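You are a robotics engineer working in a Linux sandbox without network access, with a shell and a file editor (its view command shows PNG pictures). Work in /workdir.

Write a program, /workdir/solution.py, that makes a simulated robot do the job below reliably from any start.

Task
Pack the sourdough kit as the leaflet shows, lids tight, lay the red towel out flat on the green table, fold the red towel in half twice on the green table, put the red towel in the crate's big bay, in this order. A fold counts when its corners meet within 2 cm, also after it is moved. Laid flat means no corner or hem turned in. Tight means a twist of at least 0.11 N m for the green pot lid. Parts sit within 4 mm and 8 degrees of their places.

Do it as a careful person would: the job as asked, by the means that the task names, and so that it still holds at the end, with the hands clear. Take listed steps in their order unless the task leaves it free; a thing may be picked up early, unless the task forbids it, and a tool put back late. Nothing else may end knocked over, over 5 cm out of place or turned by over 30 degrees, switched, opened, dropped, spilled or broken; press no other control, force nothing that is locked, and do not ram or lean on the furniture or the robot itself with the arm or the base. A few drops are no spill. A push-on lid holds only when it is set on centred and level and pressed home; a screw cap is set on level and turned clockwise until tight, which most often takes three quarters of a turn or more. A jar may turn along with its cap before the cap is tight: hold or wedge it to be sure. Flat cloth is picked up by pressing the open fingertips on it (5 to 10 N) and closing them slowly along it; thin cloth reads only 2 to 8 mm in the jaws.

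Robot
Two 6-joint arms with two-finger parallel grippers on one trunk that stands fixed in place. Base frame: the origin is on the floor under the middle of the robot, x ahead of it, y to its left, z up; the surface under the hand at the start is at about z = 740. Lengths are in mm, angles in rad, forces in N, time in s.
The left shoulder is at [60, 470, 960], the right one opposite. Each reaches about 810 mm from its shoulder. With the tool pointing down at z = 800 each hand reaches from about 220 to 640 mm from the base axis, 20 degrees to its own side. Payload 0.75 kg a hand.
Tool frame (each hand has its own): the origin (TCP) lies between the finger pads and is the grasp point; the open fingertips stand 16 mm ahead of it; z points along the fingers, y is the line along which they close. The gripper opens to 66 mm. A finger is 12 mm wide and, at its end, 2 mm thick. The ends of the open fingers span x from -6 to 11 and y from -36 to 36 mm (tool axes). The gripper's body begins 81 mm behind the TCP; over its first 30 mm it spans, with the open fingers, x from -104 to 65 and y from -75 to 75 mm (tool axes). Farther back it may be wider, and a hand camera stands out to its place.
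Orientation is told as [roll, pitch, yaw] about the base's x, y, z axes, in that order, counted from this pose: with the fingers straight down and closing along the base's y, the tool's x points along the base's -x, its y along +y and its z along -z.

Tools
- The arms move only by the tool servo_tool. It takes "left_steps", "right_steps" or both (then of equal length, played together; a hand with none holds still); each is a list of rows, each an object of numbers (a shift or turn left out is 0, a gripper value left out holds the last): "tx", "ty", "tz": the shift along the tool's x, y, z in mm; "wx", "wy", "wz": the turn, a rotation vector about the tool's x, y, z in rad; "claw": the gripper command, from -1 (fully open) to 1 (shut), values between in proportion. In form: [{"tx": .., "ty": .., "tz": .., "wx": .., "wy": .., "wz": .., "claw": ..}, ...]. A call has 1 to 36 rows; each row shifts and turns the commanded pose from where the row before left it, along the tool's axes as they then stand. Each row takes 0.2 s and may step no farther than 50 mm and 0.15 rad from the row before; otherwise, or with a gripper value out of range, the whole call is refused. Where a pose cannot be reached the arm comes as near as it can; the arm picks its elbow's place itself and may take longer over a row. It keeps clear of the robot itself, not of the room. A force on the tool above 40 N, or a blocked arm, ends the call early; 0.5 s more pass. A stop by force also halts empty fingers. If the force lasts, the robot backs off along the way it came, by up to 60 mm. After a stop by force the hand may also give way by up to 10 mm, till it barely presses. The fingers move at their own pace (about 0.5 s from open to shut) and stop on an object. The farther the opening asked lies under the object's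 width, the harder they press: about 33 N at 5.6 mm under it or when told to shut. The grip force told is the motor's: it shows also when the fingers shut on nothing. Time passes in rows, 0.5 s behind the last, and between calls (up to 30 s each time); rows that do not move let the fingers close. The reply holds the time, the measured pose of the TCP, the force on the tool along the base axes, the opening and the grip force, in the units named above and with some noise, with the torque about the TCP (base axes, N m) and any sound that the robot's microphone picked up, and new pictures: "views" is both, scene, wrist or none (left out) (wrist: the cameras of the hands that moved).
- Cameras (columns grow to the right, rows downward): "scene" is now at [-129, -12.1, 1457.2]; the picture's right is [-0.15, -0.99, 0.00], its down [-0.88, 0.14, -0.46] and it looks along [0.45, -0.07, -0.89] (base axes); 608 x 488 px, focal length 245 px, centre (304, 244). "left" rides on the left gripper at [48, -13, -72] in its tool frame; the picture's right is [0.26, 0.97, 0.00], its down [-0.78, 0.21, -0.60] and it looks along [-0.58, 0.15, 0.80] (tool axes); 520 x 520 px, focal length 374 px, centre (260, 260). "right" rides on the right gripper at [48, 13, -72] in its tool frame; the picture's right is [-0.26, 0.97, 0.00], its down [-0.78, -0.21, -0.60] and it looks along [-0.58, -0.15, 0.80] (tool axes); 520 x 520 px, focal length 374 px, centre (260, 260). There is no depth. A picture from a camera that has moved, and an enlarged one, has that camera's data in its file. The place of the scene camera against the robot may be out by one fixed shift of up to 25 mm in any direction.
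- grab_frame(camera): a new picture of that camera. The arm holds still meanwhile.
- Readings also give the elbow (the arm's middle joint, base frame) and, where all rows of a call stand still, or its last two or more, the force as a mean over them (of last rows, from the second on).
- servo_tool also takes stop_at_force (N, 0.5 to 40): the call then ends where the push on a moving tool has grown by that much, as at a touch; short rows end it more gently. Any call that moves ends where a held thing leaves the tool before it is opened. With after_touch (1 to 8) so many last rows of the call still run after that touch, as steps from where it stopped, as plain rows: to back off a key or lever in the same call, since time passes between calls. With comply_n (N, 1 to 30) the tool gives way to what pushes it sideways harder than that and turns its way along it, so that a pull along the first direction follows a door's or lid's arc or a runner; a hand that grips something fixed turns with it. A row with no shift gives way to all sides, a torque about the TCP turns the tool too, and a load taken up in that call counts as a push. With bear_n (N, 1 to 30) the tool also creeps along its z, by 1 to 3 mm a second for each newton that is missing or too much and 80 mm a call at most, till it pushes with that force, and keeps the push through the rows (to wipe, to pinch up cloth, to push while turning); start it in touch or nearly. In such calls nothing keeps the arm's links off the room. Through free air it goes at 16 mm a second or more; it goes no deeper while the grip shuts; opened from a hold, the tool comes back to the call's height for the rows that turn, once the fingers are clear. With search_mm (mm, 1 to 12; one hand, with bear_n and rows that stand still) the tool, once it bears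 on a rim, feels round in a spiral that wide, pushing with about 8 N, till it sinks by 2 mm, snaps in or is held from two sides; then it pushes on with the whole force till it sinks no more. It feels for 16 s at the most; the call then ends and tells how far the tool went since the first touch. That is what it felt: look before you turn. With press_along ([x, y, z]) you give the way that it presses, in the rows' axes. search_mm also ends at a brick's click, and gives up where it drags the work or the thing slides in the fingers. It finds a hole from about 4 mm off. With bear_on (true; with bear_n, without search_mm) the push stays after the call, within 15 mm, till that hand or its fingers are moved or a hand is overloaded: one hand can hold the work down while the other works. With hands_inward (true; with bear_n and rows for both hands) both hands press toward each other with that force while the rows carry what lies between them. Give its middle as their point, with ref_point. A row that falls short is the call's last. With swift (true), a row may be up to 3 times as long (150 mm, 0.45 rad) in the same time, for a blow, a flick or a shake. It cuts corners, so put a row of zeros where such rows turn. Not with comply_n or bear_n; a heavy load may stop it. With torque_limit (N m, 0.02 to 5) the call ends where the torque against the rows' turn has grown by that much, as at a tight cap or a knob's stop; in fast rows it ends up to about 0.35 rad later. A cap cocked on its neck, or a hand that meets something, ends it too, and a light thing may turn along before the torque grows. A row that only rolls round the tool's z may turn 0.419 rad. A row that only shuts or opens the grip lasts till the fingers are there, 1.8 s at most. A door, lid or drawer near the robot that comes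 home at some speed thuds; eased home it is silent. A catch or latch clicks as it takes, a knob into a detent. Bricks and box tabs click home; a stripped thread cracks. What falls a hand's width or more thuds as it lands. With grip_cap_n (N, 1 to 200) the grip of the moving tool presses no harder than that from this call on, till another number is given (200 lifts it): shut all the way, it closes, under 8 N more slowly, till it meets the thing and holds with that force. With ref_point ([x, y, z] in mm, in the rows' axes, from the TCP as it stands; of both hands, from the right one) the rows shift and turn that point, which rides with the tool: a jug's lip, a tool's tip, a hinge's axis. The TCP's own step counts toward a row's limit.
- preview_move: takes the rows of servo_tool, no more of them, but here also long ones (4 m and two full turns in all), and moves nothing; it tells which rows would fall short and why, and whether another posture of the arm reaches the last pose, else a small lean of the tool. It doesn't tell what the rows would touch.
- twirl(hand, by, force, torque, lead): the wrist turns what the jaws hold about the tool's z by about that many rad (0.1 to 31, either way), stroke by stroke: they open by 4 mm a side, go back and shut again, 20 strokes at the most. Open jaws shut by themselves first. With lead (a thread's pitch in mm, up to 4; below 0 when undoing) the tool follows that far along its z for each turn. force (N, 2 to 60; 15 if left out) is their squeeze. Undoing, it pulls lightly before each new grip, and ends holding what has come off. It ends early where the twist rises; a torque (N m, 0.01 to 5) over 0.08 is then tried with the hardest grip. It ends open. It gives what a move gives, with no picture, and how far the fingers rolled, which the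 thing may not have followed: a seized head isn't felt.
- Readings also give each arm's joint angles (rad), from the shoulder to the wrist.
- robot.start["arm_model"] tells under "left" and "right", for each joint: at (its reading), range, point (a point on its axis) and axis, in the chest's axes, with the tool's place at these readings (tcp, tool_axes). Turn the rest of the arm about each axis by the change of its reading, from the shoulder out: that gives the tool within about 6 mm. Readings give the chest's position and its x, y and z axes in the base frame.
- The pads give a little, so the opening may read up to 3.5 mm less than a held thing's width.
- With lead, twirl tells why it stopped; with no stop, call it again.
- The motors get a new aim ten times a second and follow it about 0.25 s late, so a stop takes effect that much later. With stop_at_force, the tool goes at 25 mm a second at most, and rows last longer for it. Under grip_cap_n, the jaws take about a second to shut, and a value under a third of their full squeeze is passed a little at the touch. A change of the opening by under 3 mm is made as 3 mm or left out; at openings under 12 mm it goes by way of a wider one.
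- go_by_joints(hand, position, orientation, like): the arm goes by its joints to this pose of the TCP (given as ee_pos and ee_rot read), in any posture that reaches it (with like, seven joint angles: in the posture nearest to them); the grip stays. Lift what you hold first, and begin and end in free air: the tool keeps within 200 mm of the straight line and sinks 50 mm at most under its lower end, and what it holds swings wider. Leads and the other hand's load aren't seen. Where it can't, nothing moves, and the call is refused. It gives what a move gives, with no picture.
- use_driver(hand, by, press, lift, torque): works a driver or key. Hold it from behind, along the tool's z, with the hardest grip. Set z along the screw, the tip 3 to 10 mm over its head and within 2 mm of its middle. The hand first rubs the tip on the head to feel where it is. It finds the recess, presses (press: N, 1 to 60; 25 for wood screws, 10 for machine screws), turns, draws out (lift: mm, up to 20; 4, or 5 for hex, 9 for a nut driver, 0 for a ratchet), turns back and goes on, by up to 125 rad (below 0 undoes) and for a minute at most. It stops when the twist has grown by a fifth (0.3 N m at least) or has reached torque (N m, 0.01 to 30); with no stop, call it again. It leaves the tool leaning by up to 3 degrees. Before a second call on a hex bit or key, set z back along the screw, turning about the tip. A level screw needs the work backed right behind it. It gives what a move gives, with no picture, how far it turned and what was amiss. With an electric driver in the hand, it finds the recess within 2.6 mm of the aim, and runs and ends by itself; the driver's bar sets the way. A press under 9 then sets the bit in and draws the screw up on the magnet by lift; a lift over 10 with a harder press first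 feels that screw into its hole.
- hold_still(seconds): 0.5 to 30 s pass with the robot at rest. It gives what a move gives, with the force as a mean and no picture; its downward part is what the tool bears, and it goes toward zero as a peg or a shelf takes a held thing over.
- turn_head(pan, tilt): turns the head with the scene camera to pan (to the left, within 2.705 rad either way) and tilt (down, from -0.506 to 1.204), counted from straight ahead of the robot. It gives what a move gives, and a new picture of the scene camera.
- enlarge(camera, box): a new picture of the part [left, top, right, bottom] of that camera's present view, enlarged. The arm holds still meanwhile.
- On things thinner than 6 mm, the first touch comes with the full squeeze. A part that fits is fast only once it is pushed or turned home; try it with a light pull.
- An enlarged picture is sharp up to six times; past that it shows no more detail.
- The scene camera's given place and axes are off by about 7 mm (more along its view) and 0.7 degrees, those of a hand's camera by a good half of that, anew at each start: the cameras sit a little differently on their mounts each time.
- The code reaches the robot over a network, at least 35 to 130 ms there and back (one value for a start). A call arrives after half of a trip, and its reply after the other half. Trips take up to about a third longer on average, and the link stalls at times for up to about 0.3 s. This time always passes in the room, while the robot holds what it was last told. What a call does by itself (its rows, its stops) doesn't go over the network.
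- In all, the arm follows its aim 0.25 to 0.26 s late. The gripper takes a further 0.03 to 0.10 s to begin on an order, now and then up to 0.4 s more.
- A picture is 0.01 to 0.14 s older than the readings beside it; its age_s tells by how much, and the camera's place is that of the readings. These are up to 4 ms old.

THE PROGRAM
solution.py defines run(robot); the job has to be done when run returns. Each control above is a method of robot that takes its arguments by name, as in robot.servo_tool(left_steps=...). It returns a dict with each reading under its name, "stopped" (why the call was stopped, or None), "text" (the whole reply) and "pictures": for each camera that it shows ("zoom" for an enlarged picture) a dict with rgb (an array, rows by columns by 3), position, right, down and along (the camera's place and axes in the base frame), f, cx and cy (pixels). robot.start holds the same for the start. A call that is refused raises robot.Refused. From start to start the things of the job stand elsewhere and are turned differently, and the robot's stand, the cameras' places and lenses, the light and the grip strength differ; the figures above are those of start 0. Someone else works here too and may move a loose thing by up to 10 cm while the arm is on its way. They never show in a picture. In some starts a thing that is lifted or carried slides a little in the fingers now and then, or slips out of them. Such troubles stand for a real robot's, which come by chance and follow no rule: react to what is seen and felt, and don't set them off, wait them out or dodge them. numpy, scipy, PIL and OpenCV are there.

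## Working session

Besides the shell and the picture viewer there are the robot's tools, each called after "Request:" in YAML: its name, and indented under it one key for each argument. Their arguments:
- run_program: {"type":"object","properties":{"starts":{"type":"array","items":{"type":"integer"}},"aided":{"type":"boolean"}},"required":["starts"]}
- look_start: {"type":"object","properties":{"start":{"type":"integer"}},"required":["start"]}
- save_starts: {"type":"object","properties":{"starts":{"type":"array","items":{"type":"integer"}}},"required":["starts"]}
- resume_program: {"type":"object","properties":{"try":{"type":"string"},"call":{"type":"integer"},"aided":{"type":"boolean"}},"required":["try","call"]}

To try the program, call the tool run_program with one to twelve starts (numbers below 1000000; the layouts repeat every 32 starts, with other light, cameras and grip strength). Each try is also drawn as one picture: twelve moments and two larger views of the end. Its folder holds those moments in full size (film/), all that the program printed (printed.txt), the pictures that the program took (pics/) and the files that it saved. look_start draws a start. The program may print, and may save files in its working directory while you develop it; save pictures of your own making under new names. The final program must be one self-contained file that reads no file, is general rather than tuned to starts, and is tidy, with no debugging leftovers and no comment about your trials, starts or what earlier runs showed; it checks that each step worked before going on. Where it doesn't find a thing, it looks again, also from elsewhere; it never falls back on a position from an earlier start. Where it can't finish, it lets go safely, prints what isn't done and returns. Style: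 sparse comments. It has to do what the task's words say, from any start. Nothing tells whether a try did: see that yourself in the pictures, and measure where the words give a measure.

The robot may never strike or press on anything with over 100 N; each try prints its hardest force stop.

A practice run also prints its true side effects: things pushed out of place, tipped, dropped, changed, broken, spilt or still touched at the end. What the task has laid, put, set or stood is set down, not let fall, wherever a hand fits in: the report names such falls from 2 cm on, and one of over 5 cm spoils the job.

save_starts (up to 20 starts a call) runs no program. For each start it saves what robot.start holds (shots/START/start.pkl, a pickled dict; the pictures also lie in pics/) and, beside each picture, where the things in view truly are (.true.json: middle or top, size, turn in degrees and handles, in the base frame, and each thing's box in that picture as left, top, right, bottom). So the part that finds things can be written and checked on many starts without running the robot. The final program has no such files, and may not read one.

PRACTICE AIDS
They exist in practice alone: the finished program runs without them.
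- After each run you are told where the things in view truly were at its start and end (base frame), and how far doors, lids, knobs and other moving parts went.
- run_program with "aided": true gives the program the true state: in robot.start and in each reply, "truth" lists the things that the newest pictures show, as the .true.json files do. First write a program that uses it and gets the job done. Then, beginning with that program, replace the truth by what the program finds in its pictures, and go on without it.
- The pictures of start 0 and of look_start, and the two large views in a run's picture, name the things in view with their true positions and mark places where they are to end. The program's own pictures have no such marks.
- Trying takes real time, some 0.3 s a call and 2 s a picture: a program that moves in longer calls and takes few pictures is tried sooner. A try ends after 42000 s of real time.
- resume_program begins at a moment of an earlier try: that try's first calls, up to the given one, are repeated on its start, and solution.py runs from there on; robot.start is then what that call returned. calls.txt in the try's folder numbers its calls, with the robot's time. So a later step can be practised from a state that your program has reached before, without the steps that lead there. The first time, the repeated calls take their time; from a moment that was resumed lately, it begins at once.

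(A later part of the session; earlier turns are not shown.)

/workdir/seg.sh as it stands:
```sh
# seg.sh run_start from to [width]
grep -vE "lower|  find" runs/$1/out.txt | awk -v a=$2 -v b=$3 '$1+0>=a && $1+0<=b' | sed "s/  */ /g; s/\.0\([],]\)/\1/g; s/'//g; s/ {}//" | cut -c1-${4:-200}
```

View /workdir/v/a.png

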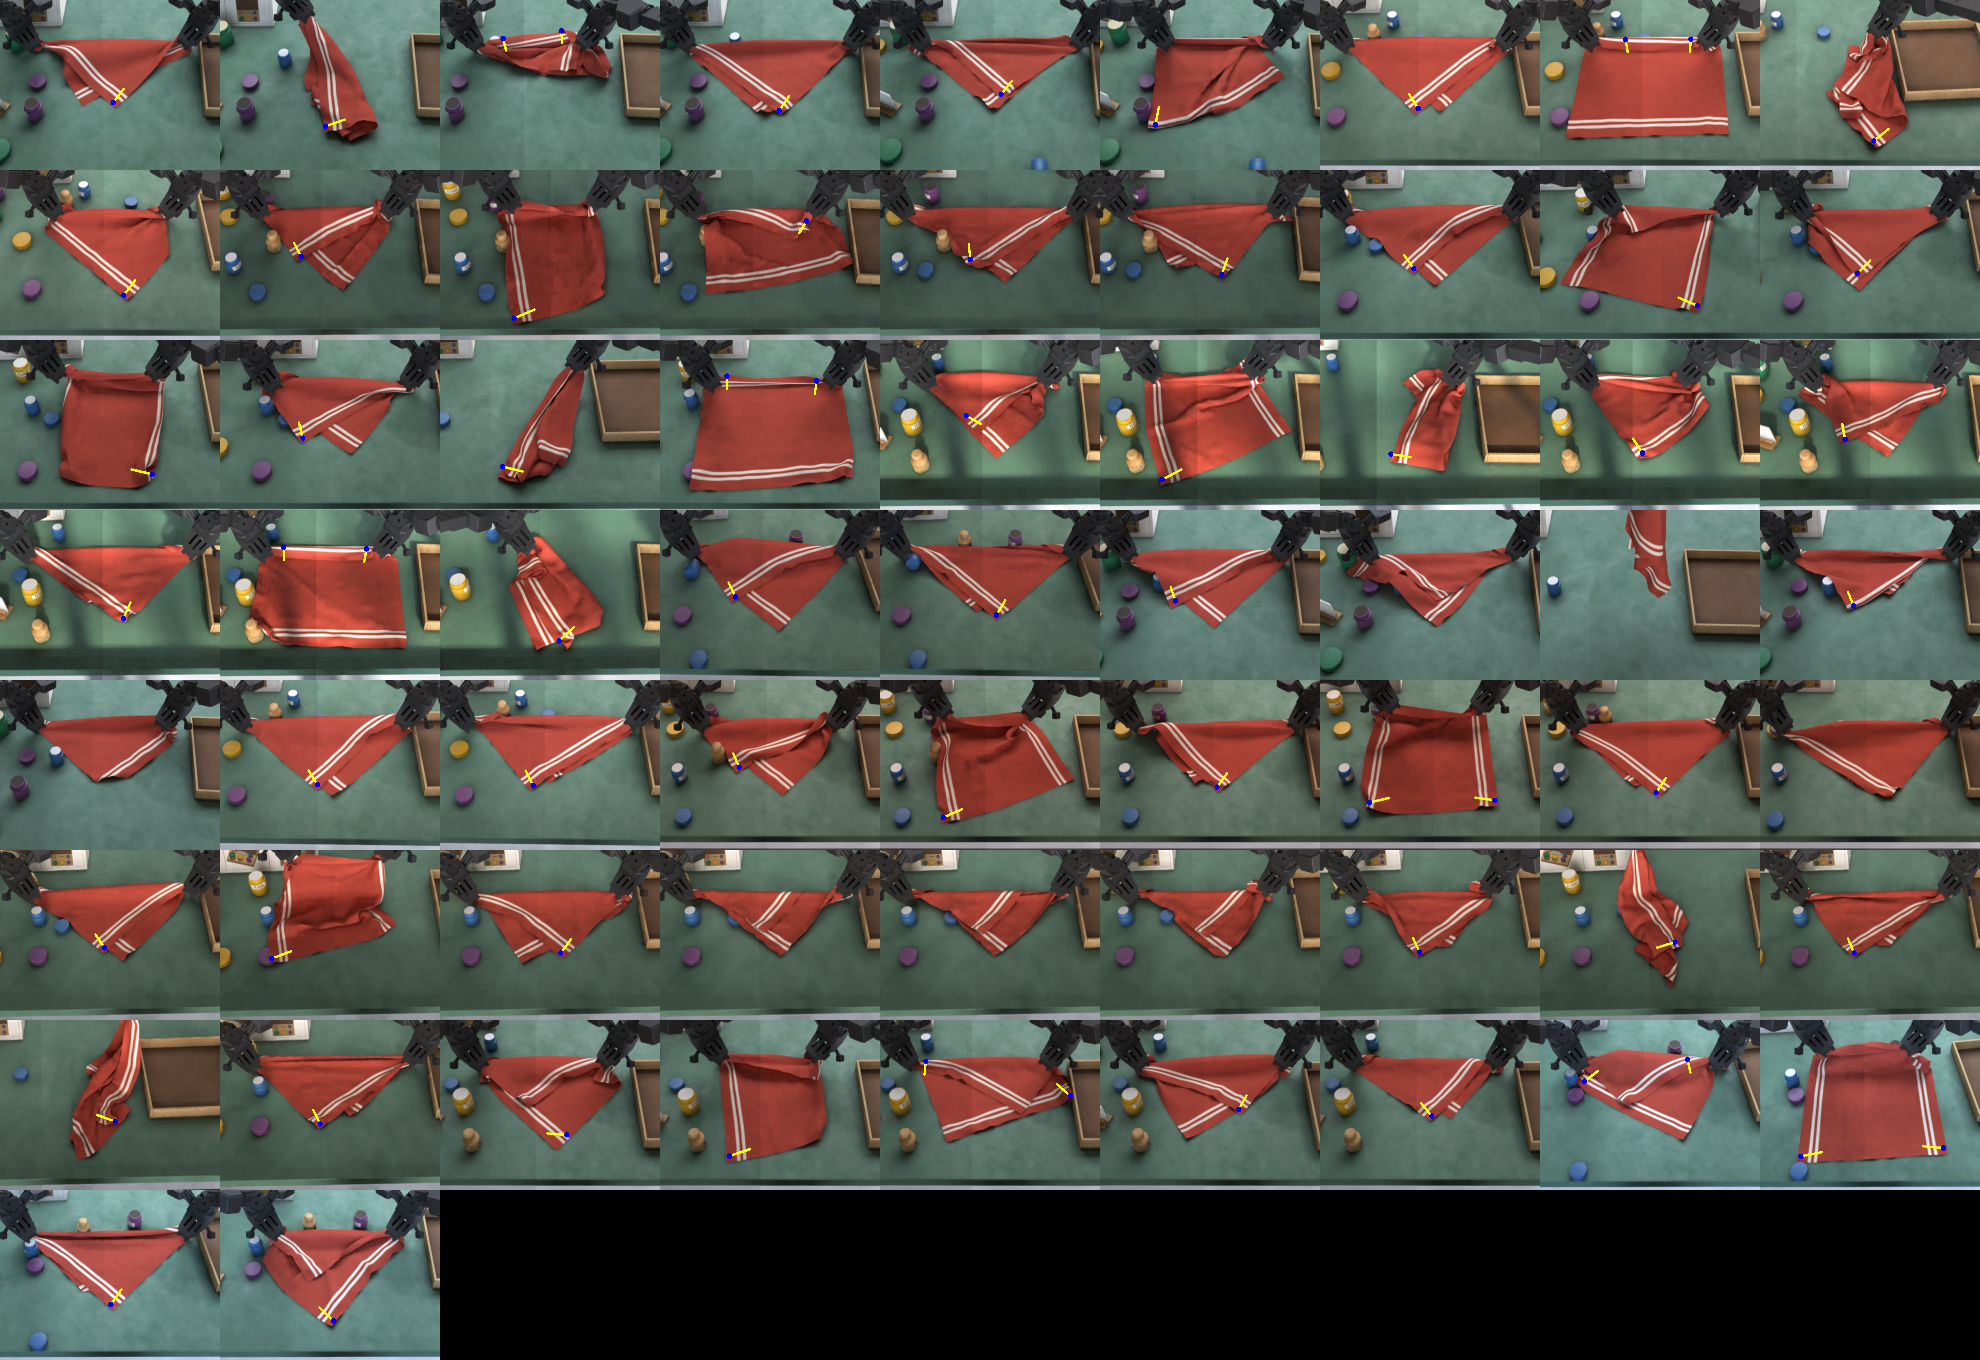

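```bash
cd /workdir && cat dev/mock.py; cat dev/x9.py; grep -n "def fold_across" -A22 runs/src_031/75_fold.py; grep -n "class Crate" -A22 src/20_view.py; sed -n 1,95p src/10_geom.py | grep -E "^def |^[A-Z]"
```

```text
# crude towel mock: catches Python errors and reach problems.  usage: mock.py ckfile [seed]
exec(open('/workdir/dev/lib.py').read())
import base64,zlib
class Mock:
    class Refused(Exception): pass
    def __init__(s,st,seed):
        s.cmd={a['side']:a['command'].copy() for a in st['arms']}; s.w={'left':66.,'right':66.}; s.pin={}; s.q={}; s.t=0; s.rig=None
        n,m=13,15; s.U=np.stack(np.meshgrid(np.linspace(0,SHORT,n),np.linspace(0,LONG,m),indexing='ij'),-1).reshape(-1,2); I=np.arange(n*m).reshape(n,m)
        s.Q=np.stack([I[:-1,:-1],I[1:,:-1],I[1:,1:],I[:-1,1:]],-1).reshape(-1,4); s.E=[]
        for p in (0,1): s.E+=[(I[p:-1:2].ravel(),I[p+1::2].ravel(),1),(I[:,p:-1:2].ravel(),I[:,p+1::2].ravel(),1),(I[p:-1:2,:-1].ravel(),I[p+1::2,1:].ravel(),.5),(I[p:-1:2,1:].ravel(),I[p+1::2,:-1].ravel(),.5)]
        r=np.random.default_rng(seed); P=s.U-s.U.mean(0)
        for k in range(3*(seed>0)):
            h=heading(r.uniform(0,7))[:2]; d=(P-P.mean(0))@h-r.uniform(10,50); P=P-2*np.maximum(d,0)[:,None]*h
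        s.P=np.c_[P-P.mean(0)+(450,40),np.full(len(P),741.)]; s.start=s.reply()
    def tip(s,h):
        a=getattr(s.rig,h); return carry(a.true(backward(a.shoulder,s.read[h]),a.errors),TIP)
    def reply(s):
        s.read={}
        for h,T in s.cmd.items():
            sh=np.array([60,470 if h=='left' else -470,960.]); q=backward(sh,T); w=weight_moments(q); q=q+2.9*w/1000; fr=np.array([4,3.6+1.15*abs(w[1]),7,2.2,1.8,5])/1000; s.q[h]=np.clip(s.q.get(h,q),q-fr,q+fr); s.read[h]=forward(sh,s.q[h])[0]
            if norm(wrist(T)-sh)>612: print('  OUT OF REACH',h,T[:3,3],norm(wrist(T)-sh))
            if s.rig: s.read[h]=shifted(s.read[h],max(742-s.tip(h)[2],0)*Z)
        if len(s.pin)==2:
            d=s.tip('left')-s.tip('right'); e=max(norm(d)-norm(s.U[s.pin['left']]-s.U[s.pin['right']]),0)/2*unit(d)
            s.read={'left':shifted(s.read['left'],-e),'right':shifted(s.read['right'],e)}
        r={'stopped':None,'time_s':s.t,'pictures':{}}
        for h,T in s.read.items(): r.update({h+'_ee_pos':T[:3,3],h+'_ee_rot':Rotation.from_matrix(T[:3,:3]@downward(0).T).as_euler('xyz'),h+'_grip_width':s.w[h],h+'_ft_force':[0,0,0],h+'_ft_torque':[0,0,0]})
        return r
    def close(s):
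        A=[getattr(s.rig,h) for h in s.cmd]; T=[a.true(backward(a.shoulder,s.read[a.side]),a.errors) for a in A]
        s.near=min(s.near,cKDTree(limb(A[0],T[0])).query(limb(A[1],T[1]))[0].min()); s.hard=np.maximum(s.hard,[a.strain(t) for a,t in zip(A,T)])
    def hold_still(s,seconds): return s.reply()
    def servo_tool(s,left_steps=(),right_steps=(),**k):
        assert 0<max(len(left_steps),len(right_steps))<=36 and (not left_steps or not right_steps or len(left_steps)==len(right_steps))
        s.near,s.hard=999,0
        for rows in itertools.zip_longest(left_steps,right_steps,fillvalue={}):
            old={h:s.tip(h) for h in s.cmd}; s.t+=.2
            for h,row in zip(('left','right'),rows):
                s.cmd[h]=s.cmd[h]@nudged(pose(),np.array([row.get(x,0) for x in ROW_KEYS],float))
                if 'claw' in row:
                    assert abs(row['claw'])<=1; s.w[h]=(1-row['claw'])*33
                    if s.w[h]>8: s.pin.pop(h,None)
                    elif s.w[h]<1:
                        d=norm(s.P-old[h],axis=1)
                        if d.min()<24: s.pin[h]=d.argmin(); s.w[h]=2.5
            s.reply(); s.close(); new={h:s.tip(h) for h in s.cmd}
            for f in np.linspace(0,1,13)[1:] if s.pin else ():
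                P0=s.P.copy(); s.P[:,2]-=4
                for _ in range(4):
                    for a,b,k in s.E:
                        d=s.P[b]-s.P[a]; l=norm(d,axis=1)[:,None]+1e-6; c=d*(1-norm(s.U[b]-s.U[a],axis=1)[:,None]/l)*k/2; s.P[a]+=c; s.P[b]-=c
                    low=s.P[:,2]<741.5; s.P[low]+=.3*(P0[low]-s.P[low])*(1,1,0)
                    for h,i in s.pin.items():
                        p=old[h]+f*(new[h]-old[h]); d=s.P-p; s.P=p+d*np.minimum(norm(s.U-s.U[i],axis=1)/(norm(d,axis=1)+1e-6),1)[:,None]
                    s.P[:,2]=np.maximum(s.P[:,2],741)
        s.t+=.6
        if s.near<40 or max(s.hard)>.75: print('   near %.0f strain'%s.near,s.hard)
        return s.reply()
    def enlarge(s,camera,box):
        H=s.rig.head; k=H.size[0]/(box[2]-box[0]); c=(H.centre+.5-box[:2])*k; I=np.zeros((488,608,3),np.uint8); I[:]=80,105,89
        d=(s.P-H.eye)@H.T[:3,:3]; u=d[:,:2]/d[:,2:]*H.f*k+c-.5
        for q in s.Q: cv2.fillConvexPoly(I,cv2.convexHull(np.int32(u[q]*8)),(150,55,45),8,3)
        return {'pictures':{'zoom':{'rgb':I,'f':H.f*k,'cx':c[0],'cy':c[1]}}}
st=pickle.load(open(sys.argv[1],'rb')); st['more']['name']='mock'; STATE=base64.b64encode(zlib.compress(pickle.dumps({0:st})))
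exec(open(sys.argv[3]).read()); snap=checkpoint=lambda *a,**k:None
def show_outline(v,o): print("  look %.2f %.0f"%(o.area,o.flaw()),o.sides,np.int32(o.corners[:,:2]).tolist())
Outline.stripe_depths=lambda s,a,b:np.full(14,34.)
robot=Mock(st,int(sys.argv[2])); _restore=restore
def restore(robot):
    r=_restore(robot); robot.rig=r[0]; return r
run(robot); print('time',robot.t)
def run(robot):
    global TWO_LAYERS
    rig, s, more = restore(robot); f = Folder(rig, s); p = Packer(rig, s)
    s.pots, s.lids, s.packed = [], [], [s.scraper, s.brush]
    s.survey = lambda *a: None; TWO_LAYERS = 1; P0 = robot.P.copy()
    def sp(h, e): f.spread(f.look(), h, e); robot.P[:] = P0
    extra = [lambda h=h, e=e: sp(h, e) for h, e in ((NEAR, NEAR), (FAR, FAR), (FAR, NEAR))]
    def fetch(): s.crate.T = standing((506, -262), 20 * DEG); s.follow_crate()
    def off(): s.towel[:] = 20 * footprint(robot.P); f.take_off_crate()
    for step in [f.hands.level] + extra + [lambda: f.flatten(robot.t + 200), f.fold_lengthwise, fetch, f.fold_across, f.stow, off]:
        log('STEP', step.__name__)
        try: step()
        except Trouble as e: log('TROUBLE', e)
487:    def fold_across(self):
488-        drape, angle = Drape(self.hands, (LONG - GAPE) / 2, doubled=self.rig.left), -15 * DEG
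489-        outline = self.halve(drape, [2, 0], (24, 12), np.array([max(self.origin[0] + 15, 310), 145, TABLE]), angle, 40)
490-        if not self.square(self.iron(outline, [2], 8), angle).measures(SHORT / 2 - 5, LONG / 2 - 10, 28):
491-            raise Trouble('the second fold is uneven')
492-
493-    def stow(self):
494-        """Takes the folded towel by the pleat of its last fold and draws it into the bay over the far wall."""
495-        def plan(outline, deeper):
496-            left, right = outline.corners[[3, 0]]
497-            along = unit(left - right)
498-            return np.array([left - 26 * along, right + 16 * along]) + deeper * np.cross(along, Z)
499-
500-        crate = self.scene.crate
501-        angle = bearing(crate.T[:3, 0])
502-        drape = self.lift(Drape(self.hands, (LONG - GAPE) / 2 - 4, NEAR), plan, 10)
503-        drape.lay(carry(crate.T, Crate.BAY - (76, 8, 0)), angle, 40)
504-        self.hands.slip_off(-heading(angle), 12)
505-        self.scene.survey()
506-        wall = carry(crate.T, Crate.BAY) @ crate.T[:3, 0] + 118
507-        outline = self.square(self.iron(self.look(10), [2], 12), bearing(crate.T[:3, 0]), TABLE + Crate.FLOOR, wall)
508-        inside = (np.abs(carry(inverse(crate.T), outline.points) - Crate.BAY) < 135).all()
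509-        if not inside or not outline.measures(SHORT / 2 - 8, LONG / 2 - 18, 38):
200:class Crate(Thing):
201-    DECK, FLOOR = 23.0, 5.0
202-    HOLES = ((-78, -161, 27.3), (0, -161, 24.85), (78, -161, 22.4), (78, -95, 19.9), (-82, -95, 20.4))
203-    SLOT = np.array([0, -93.0, 0])
204-    BAY = np.array([0, 62.0, FLOOR])
205-
206-    def __init__(self):
207-        solids = [block((-126, -195, 0), (126, -65, self.DECK)), block((-126, 190, 0), (126, 195, 36)),
208-                  block((-126, -65, 0), (-121, 195, 36)), block((121, -65, 0), (126, 195, 36))]
209-        super().__init__('crate', 'wood', solids, [((x, y, self.DECK), r) for x, y, r in self.HOLES])
210-
211-    def contour(self, eye, step):
212-        edges = super().contour(eye, step)
213-        inside = (np.abs(edges[:, 0, :2]) < (125, 194)).all(1)
214-        edges[inside, 0, 2] = np.maximum(edges[inside, 0, 2], self.FLOOR)
215-        return edges
216-
217-    def markings(self, step):
218-        slot = self.SLOT + self.DECK * Z
219-        sides = [line(slot + side * across - along, slot + side * across + along, -side * unit(across), step)
220-                 for across, along in ((3.05 * Y, 40 * X), (41.3 * X, 2 * Y)) for side in (-1, 1)]
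221-        return super().markings(step) + sides
222-
TABLE = 740.0
DEG = np.pi / 180
X, Y, Z = np.eye(3)
def first(option):
def spin(vector):
def pose(p=(0, 0, 0), R=np.eye(3)):
def standing(xy, yaw=0.0, z=TABLE):
def inverse(T):
def carry(T, points):
def shifted(T, by):
def nudged(T, twist):
def gap(A, B):
def unit(v):
def wrap(angle):
def bearing(v):
def heading(angle):
def tilt(T):
def settled(T, place):
def spread(*sigmas):
def downward(yaw, lean=0.0):
```

```bash
cd /workdir && bash seg.sh 031_start55 912 1036 170 | grep -E "pinch|CLOTH|moved" | head -30; ls runs/030_start10/*.jpg | tr '\n' ' ' | sed 's#runs/030_start10/##g' | cut -c1-1500
```

```text
912 1182s CLOTH [[453, 331, 746], [449, 330, 741], [618, -24, 742], [619, -22, 745]] 0.51 751.0
917 1191s moved True [(left, array([ 3.4, -1.1, 4.6]), 49.7, 15, [3.3, -1.9, 1.6]), (right, array([-2.6, 1.3, -2. ]), 49.7, 32, [-5.2, -10.3, 2.6])]
919 1200s pinch left [505.7 152.7 742. ] lean 16 [ 0.6 -1.6 2.6] 7.1 50.0 18
919 1200s pinch right [382. 93.8 742. ] lean 32 [-0.5 4.2 2.7] 7.6 50.0 18
921 1204s moved True [(left, array([-0.6, -2.9, 1.5]), 3.5, 18, [-2.2, -0.5, -4]), (right, array([ 4. , -1.8, -1.4]), 5.5, 33, [1.3, 1.1, -3.5])]
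922 1204s CLOTH lifted [[537, 159, 796], [535, 151, 792], [549, 140, 795], [555, 129, 812]] 0.06 993.0
924 1213s moved True [(left, array([-0.3, 0.2, 1.3]), 3.2, 26, [-4.9, 3.3, -3.8]), (right, array([-2.4, 1.7, 0.2]), 3.9, 26, [-5.5, -3.2, -2.2])]
925 1216s moved True [(left, array([-1.3, -0.8, -1.6]), 3, 26, [-12.3, 5, -4.8]), (right, array([-3.5, 2.9, -0.1]), 3.9, 35, [-10.1, -8.1, -2.2])]
926 1217s moved True [(left, array([ 3. , -2.6, 7.3]), 3, 27, [-1.5, -0.1, 0.8]), (right, array([-0.5, 1.3, 0.6]), 3.9, 35, [-9.7, -7, -2])]
927 1217s CLOTH hung [[586, 168, 762], [594, 156, 752], [608, 158, 753], [625, 153, 771]] 0.06 952.0
928 1225s moved True [(left, array([ 3. , -2.5, 4.2]), 3.2, 19, [4.2, -5.5, -3.3]), (right, array([-0.1, 1.6, 3.8]), 3.9, 52, [4.5, 7.5, -3.3])]
929 1225s CLOTH laid [[509, 189, 741], [536, 168, 742], [542, 175, 745], [534, 182, 747]] 0.25 766.0
934 1234s CLOTH [[504, 181, 741], [529, 159, 743], [535, 162, 745], [528, 169, 747]] 0.27 765.0
942 1249s CLOTH [[509, 179, 741], [533, 155, 743], [539, 158, 745], [532, 166, 749]] 0.27 766.0
948 1259s CLOTH ploughed [[506, 178, 741], [519, 160, 742], [519, 165, 745], [519, 170, 746]] 0.26 768.0
954 1264s CLOTH ploughed [[509, 178, 741], [532, 155, 744], [537, 158, 747], [532, 165, 747]] 0.27 766.0
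959 1271s CLOTH [[508, 177, 741], [532, 155, 744], [537, 158, 747], [532, 165, 747]] 0.27 766.0
1007 1321s CLOTH [[508, 177, 741], [532, 155, 744], [537, 158, 747], [532, 165, 747]] 0.27 766.0
1012 1330s moved True [(left, array([ 0.5, -0.2, 1.3]), 50.4, 19, [-4.7, 3.4, 2.1]), (right, array([-2.2, 1.4, 0. ]), 49.9, 33, [-3.3, -7.5, 3.3])]
1016 1337s pinch left [344.4 206.9 742. ] lean 19 [-3.8 -1. 4.9] 6.9 40.7 9
1016 1337s pinch right [303.4 78.9 742. ] lean 34 [-2.1 1.8 4.1] 4.4 40.7 9
1018 1340s moved True [(left, array([-4.9, -1.7, -1.8]), 2.8, 20, [-1.8, 0.6, -4.2]), (right, array([-1.3, -4. , -0.1]), 3.9, 32, [1.3, 1.7, -4.2])]
1019 1344s moved True [(left, array([-3.8, 0.6, 1.4]), 2.8, 59, [-11.1, 11, -0.3]), (right, array([-1.4, -2.4, -4.6]), 3.9, 18, [-9.9, -1.9, -2.3])]
1020 1346s moved True [(left, array([-2.3, 1.6, 1.6]), 2.8, 60, [-10.8, 9.2, -0.4]), (right, array([-0.2, -1.4, -3.6]), 3.9, 18, [1, 1.6, 2.5])]
1021 1346s CLOTH hung [[510, -104, 747], [471, -221, 746], [491, -181, 746], [553, -95, 744]] 0.11 941.0
1022 1350s moved True [(left, array([-0.9, -0.6, 1.3]), 2.5, 35, [6.2, -10, -4.7]), (right, array([ 9.8, 3. , -1.5]), 4.4, 17, [6.8, 2, 0.4])]
1023 1350s CLOTH laid [[500, -101, 746], [471, -221, 746], [494, -179, 746], [502, -98, 749]] 0.24 816.0
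1034 1359s CLOTH [[500, -101, 746], [470, -221, 746], [494, -179, 746], [502, -100, 750]] 0.26 814.0
d0139_survey.jpg d0142_right.jpg d0159_survey.jpg d0162_right.jpg d0179_survey.jpg d0183_right.jpg d0200_survey.jpg d0226_survey.jpg s0009_look.jpg s0017_look.jpg s0025_look.jpg s0027_look.jpg s0037_lifted.jpg s0041_hung.jpg s0043_laid.jpg s0048_look.jpg s0056_look.jpg s0058_look.jpg s0072_look.jpg s0086_look.jpg s0102_look.jpg s0113_lifted.jpg s0117_hung.jpg s0119_laid.jpg s0124_look.jpg s0133_look.jpg s0202_look.jpg s0215_hung.jpg s0217_laid.jpg s0228_look.jpg s0237_look.jpg 
```

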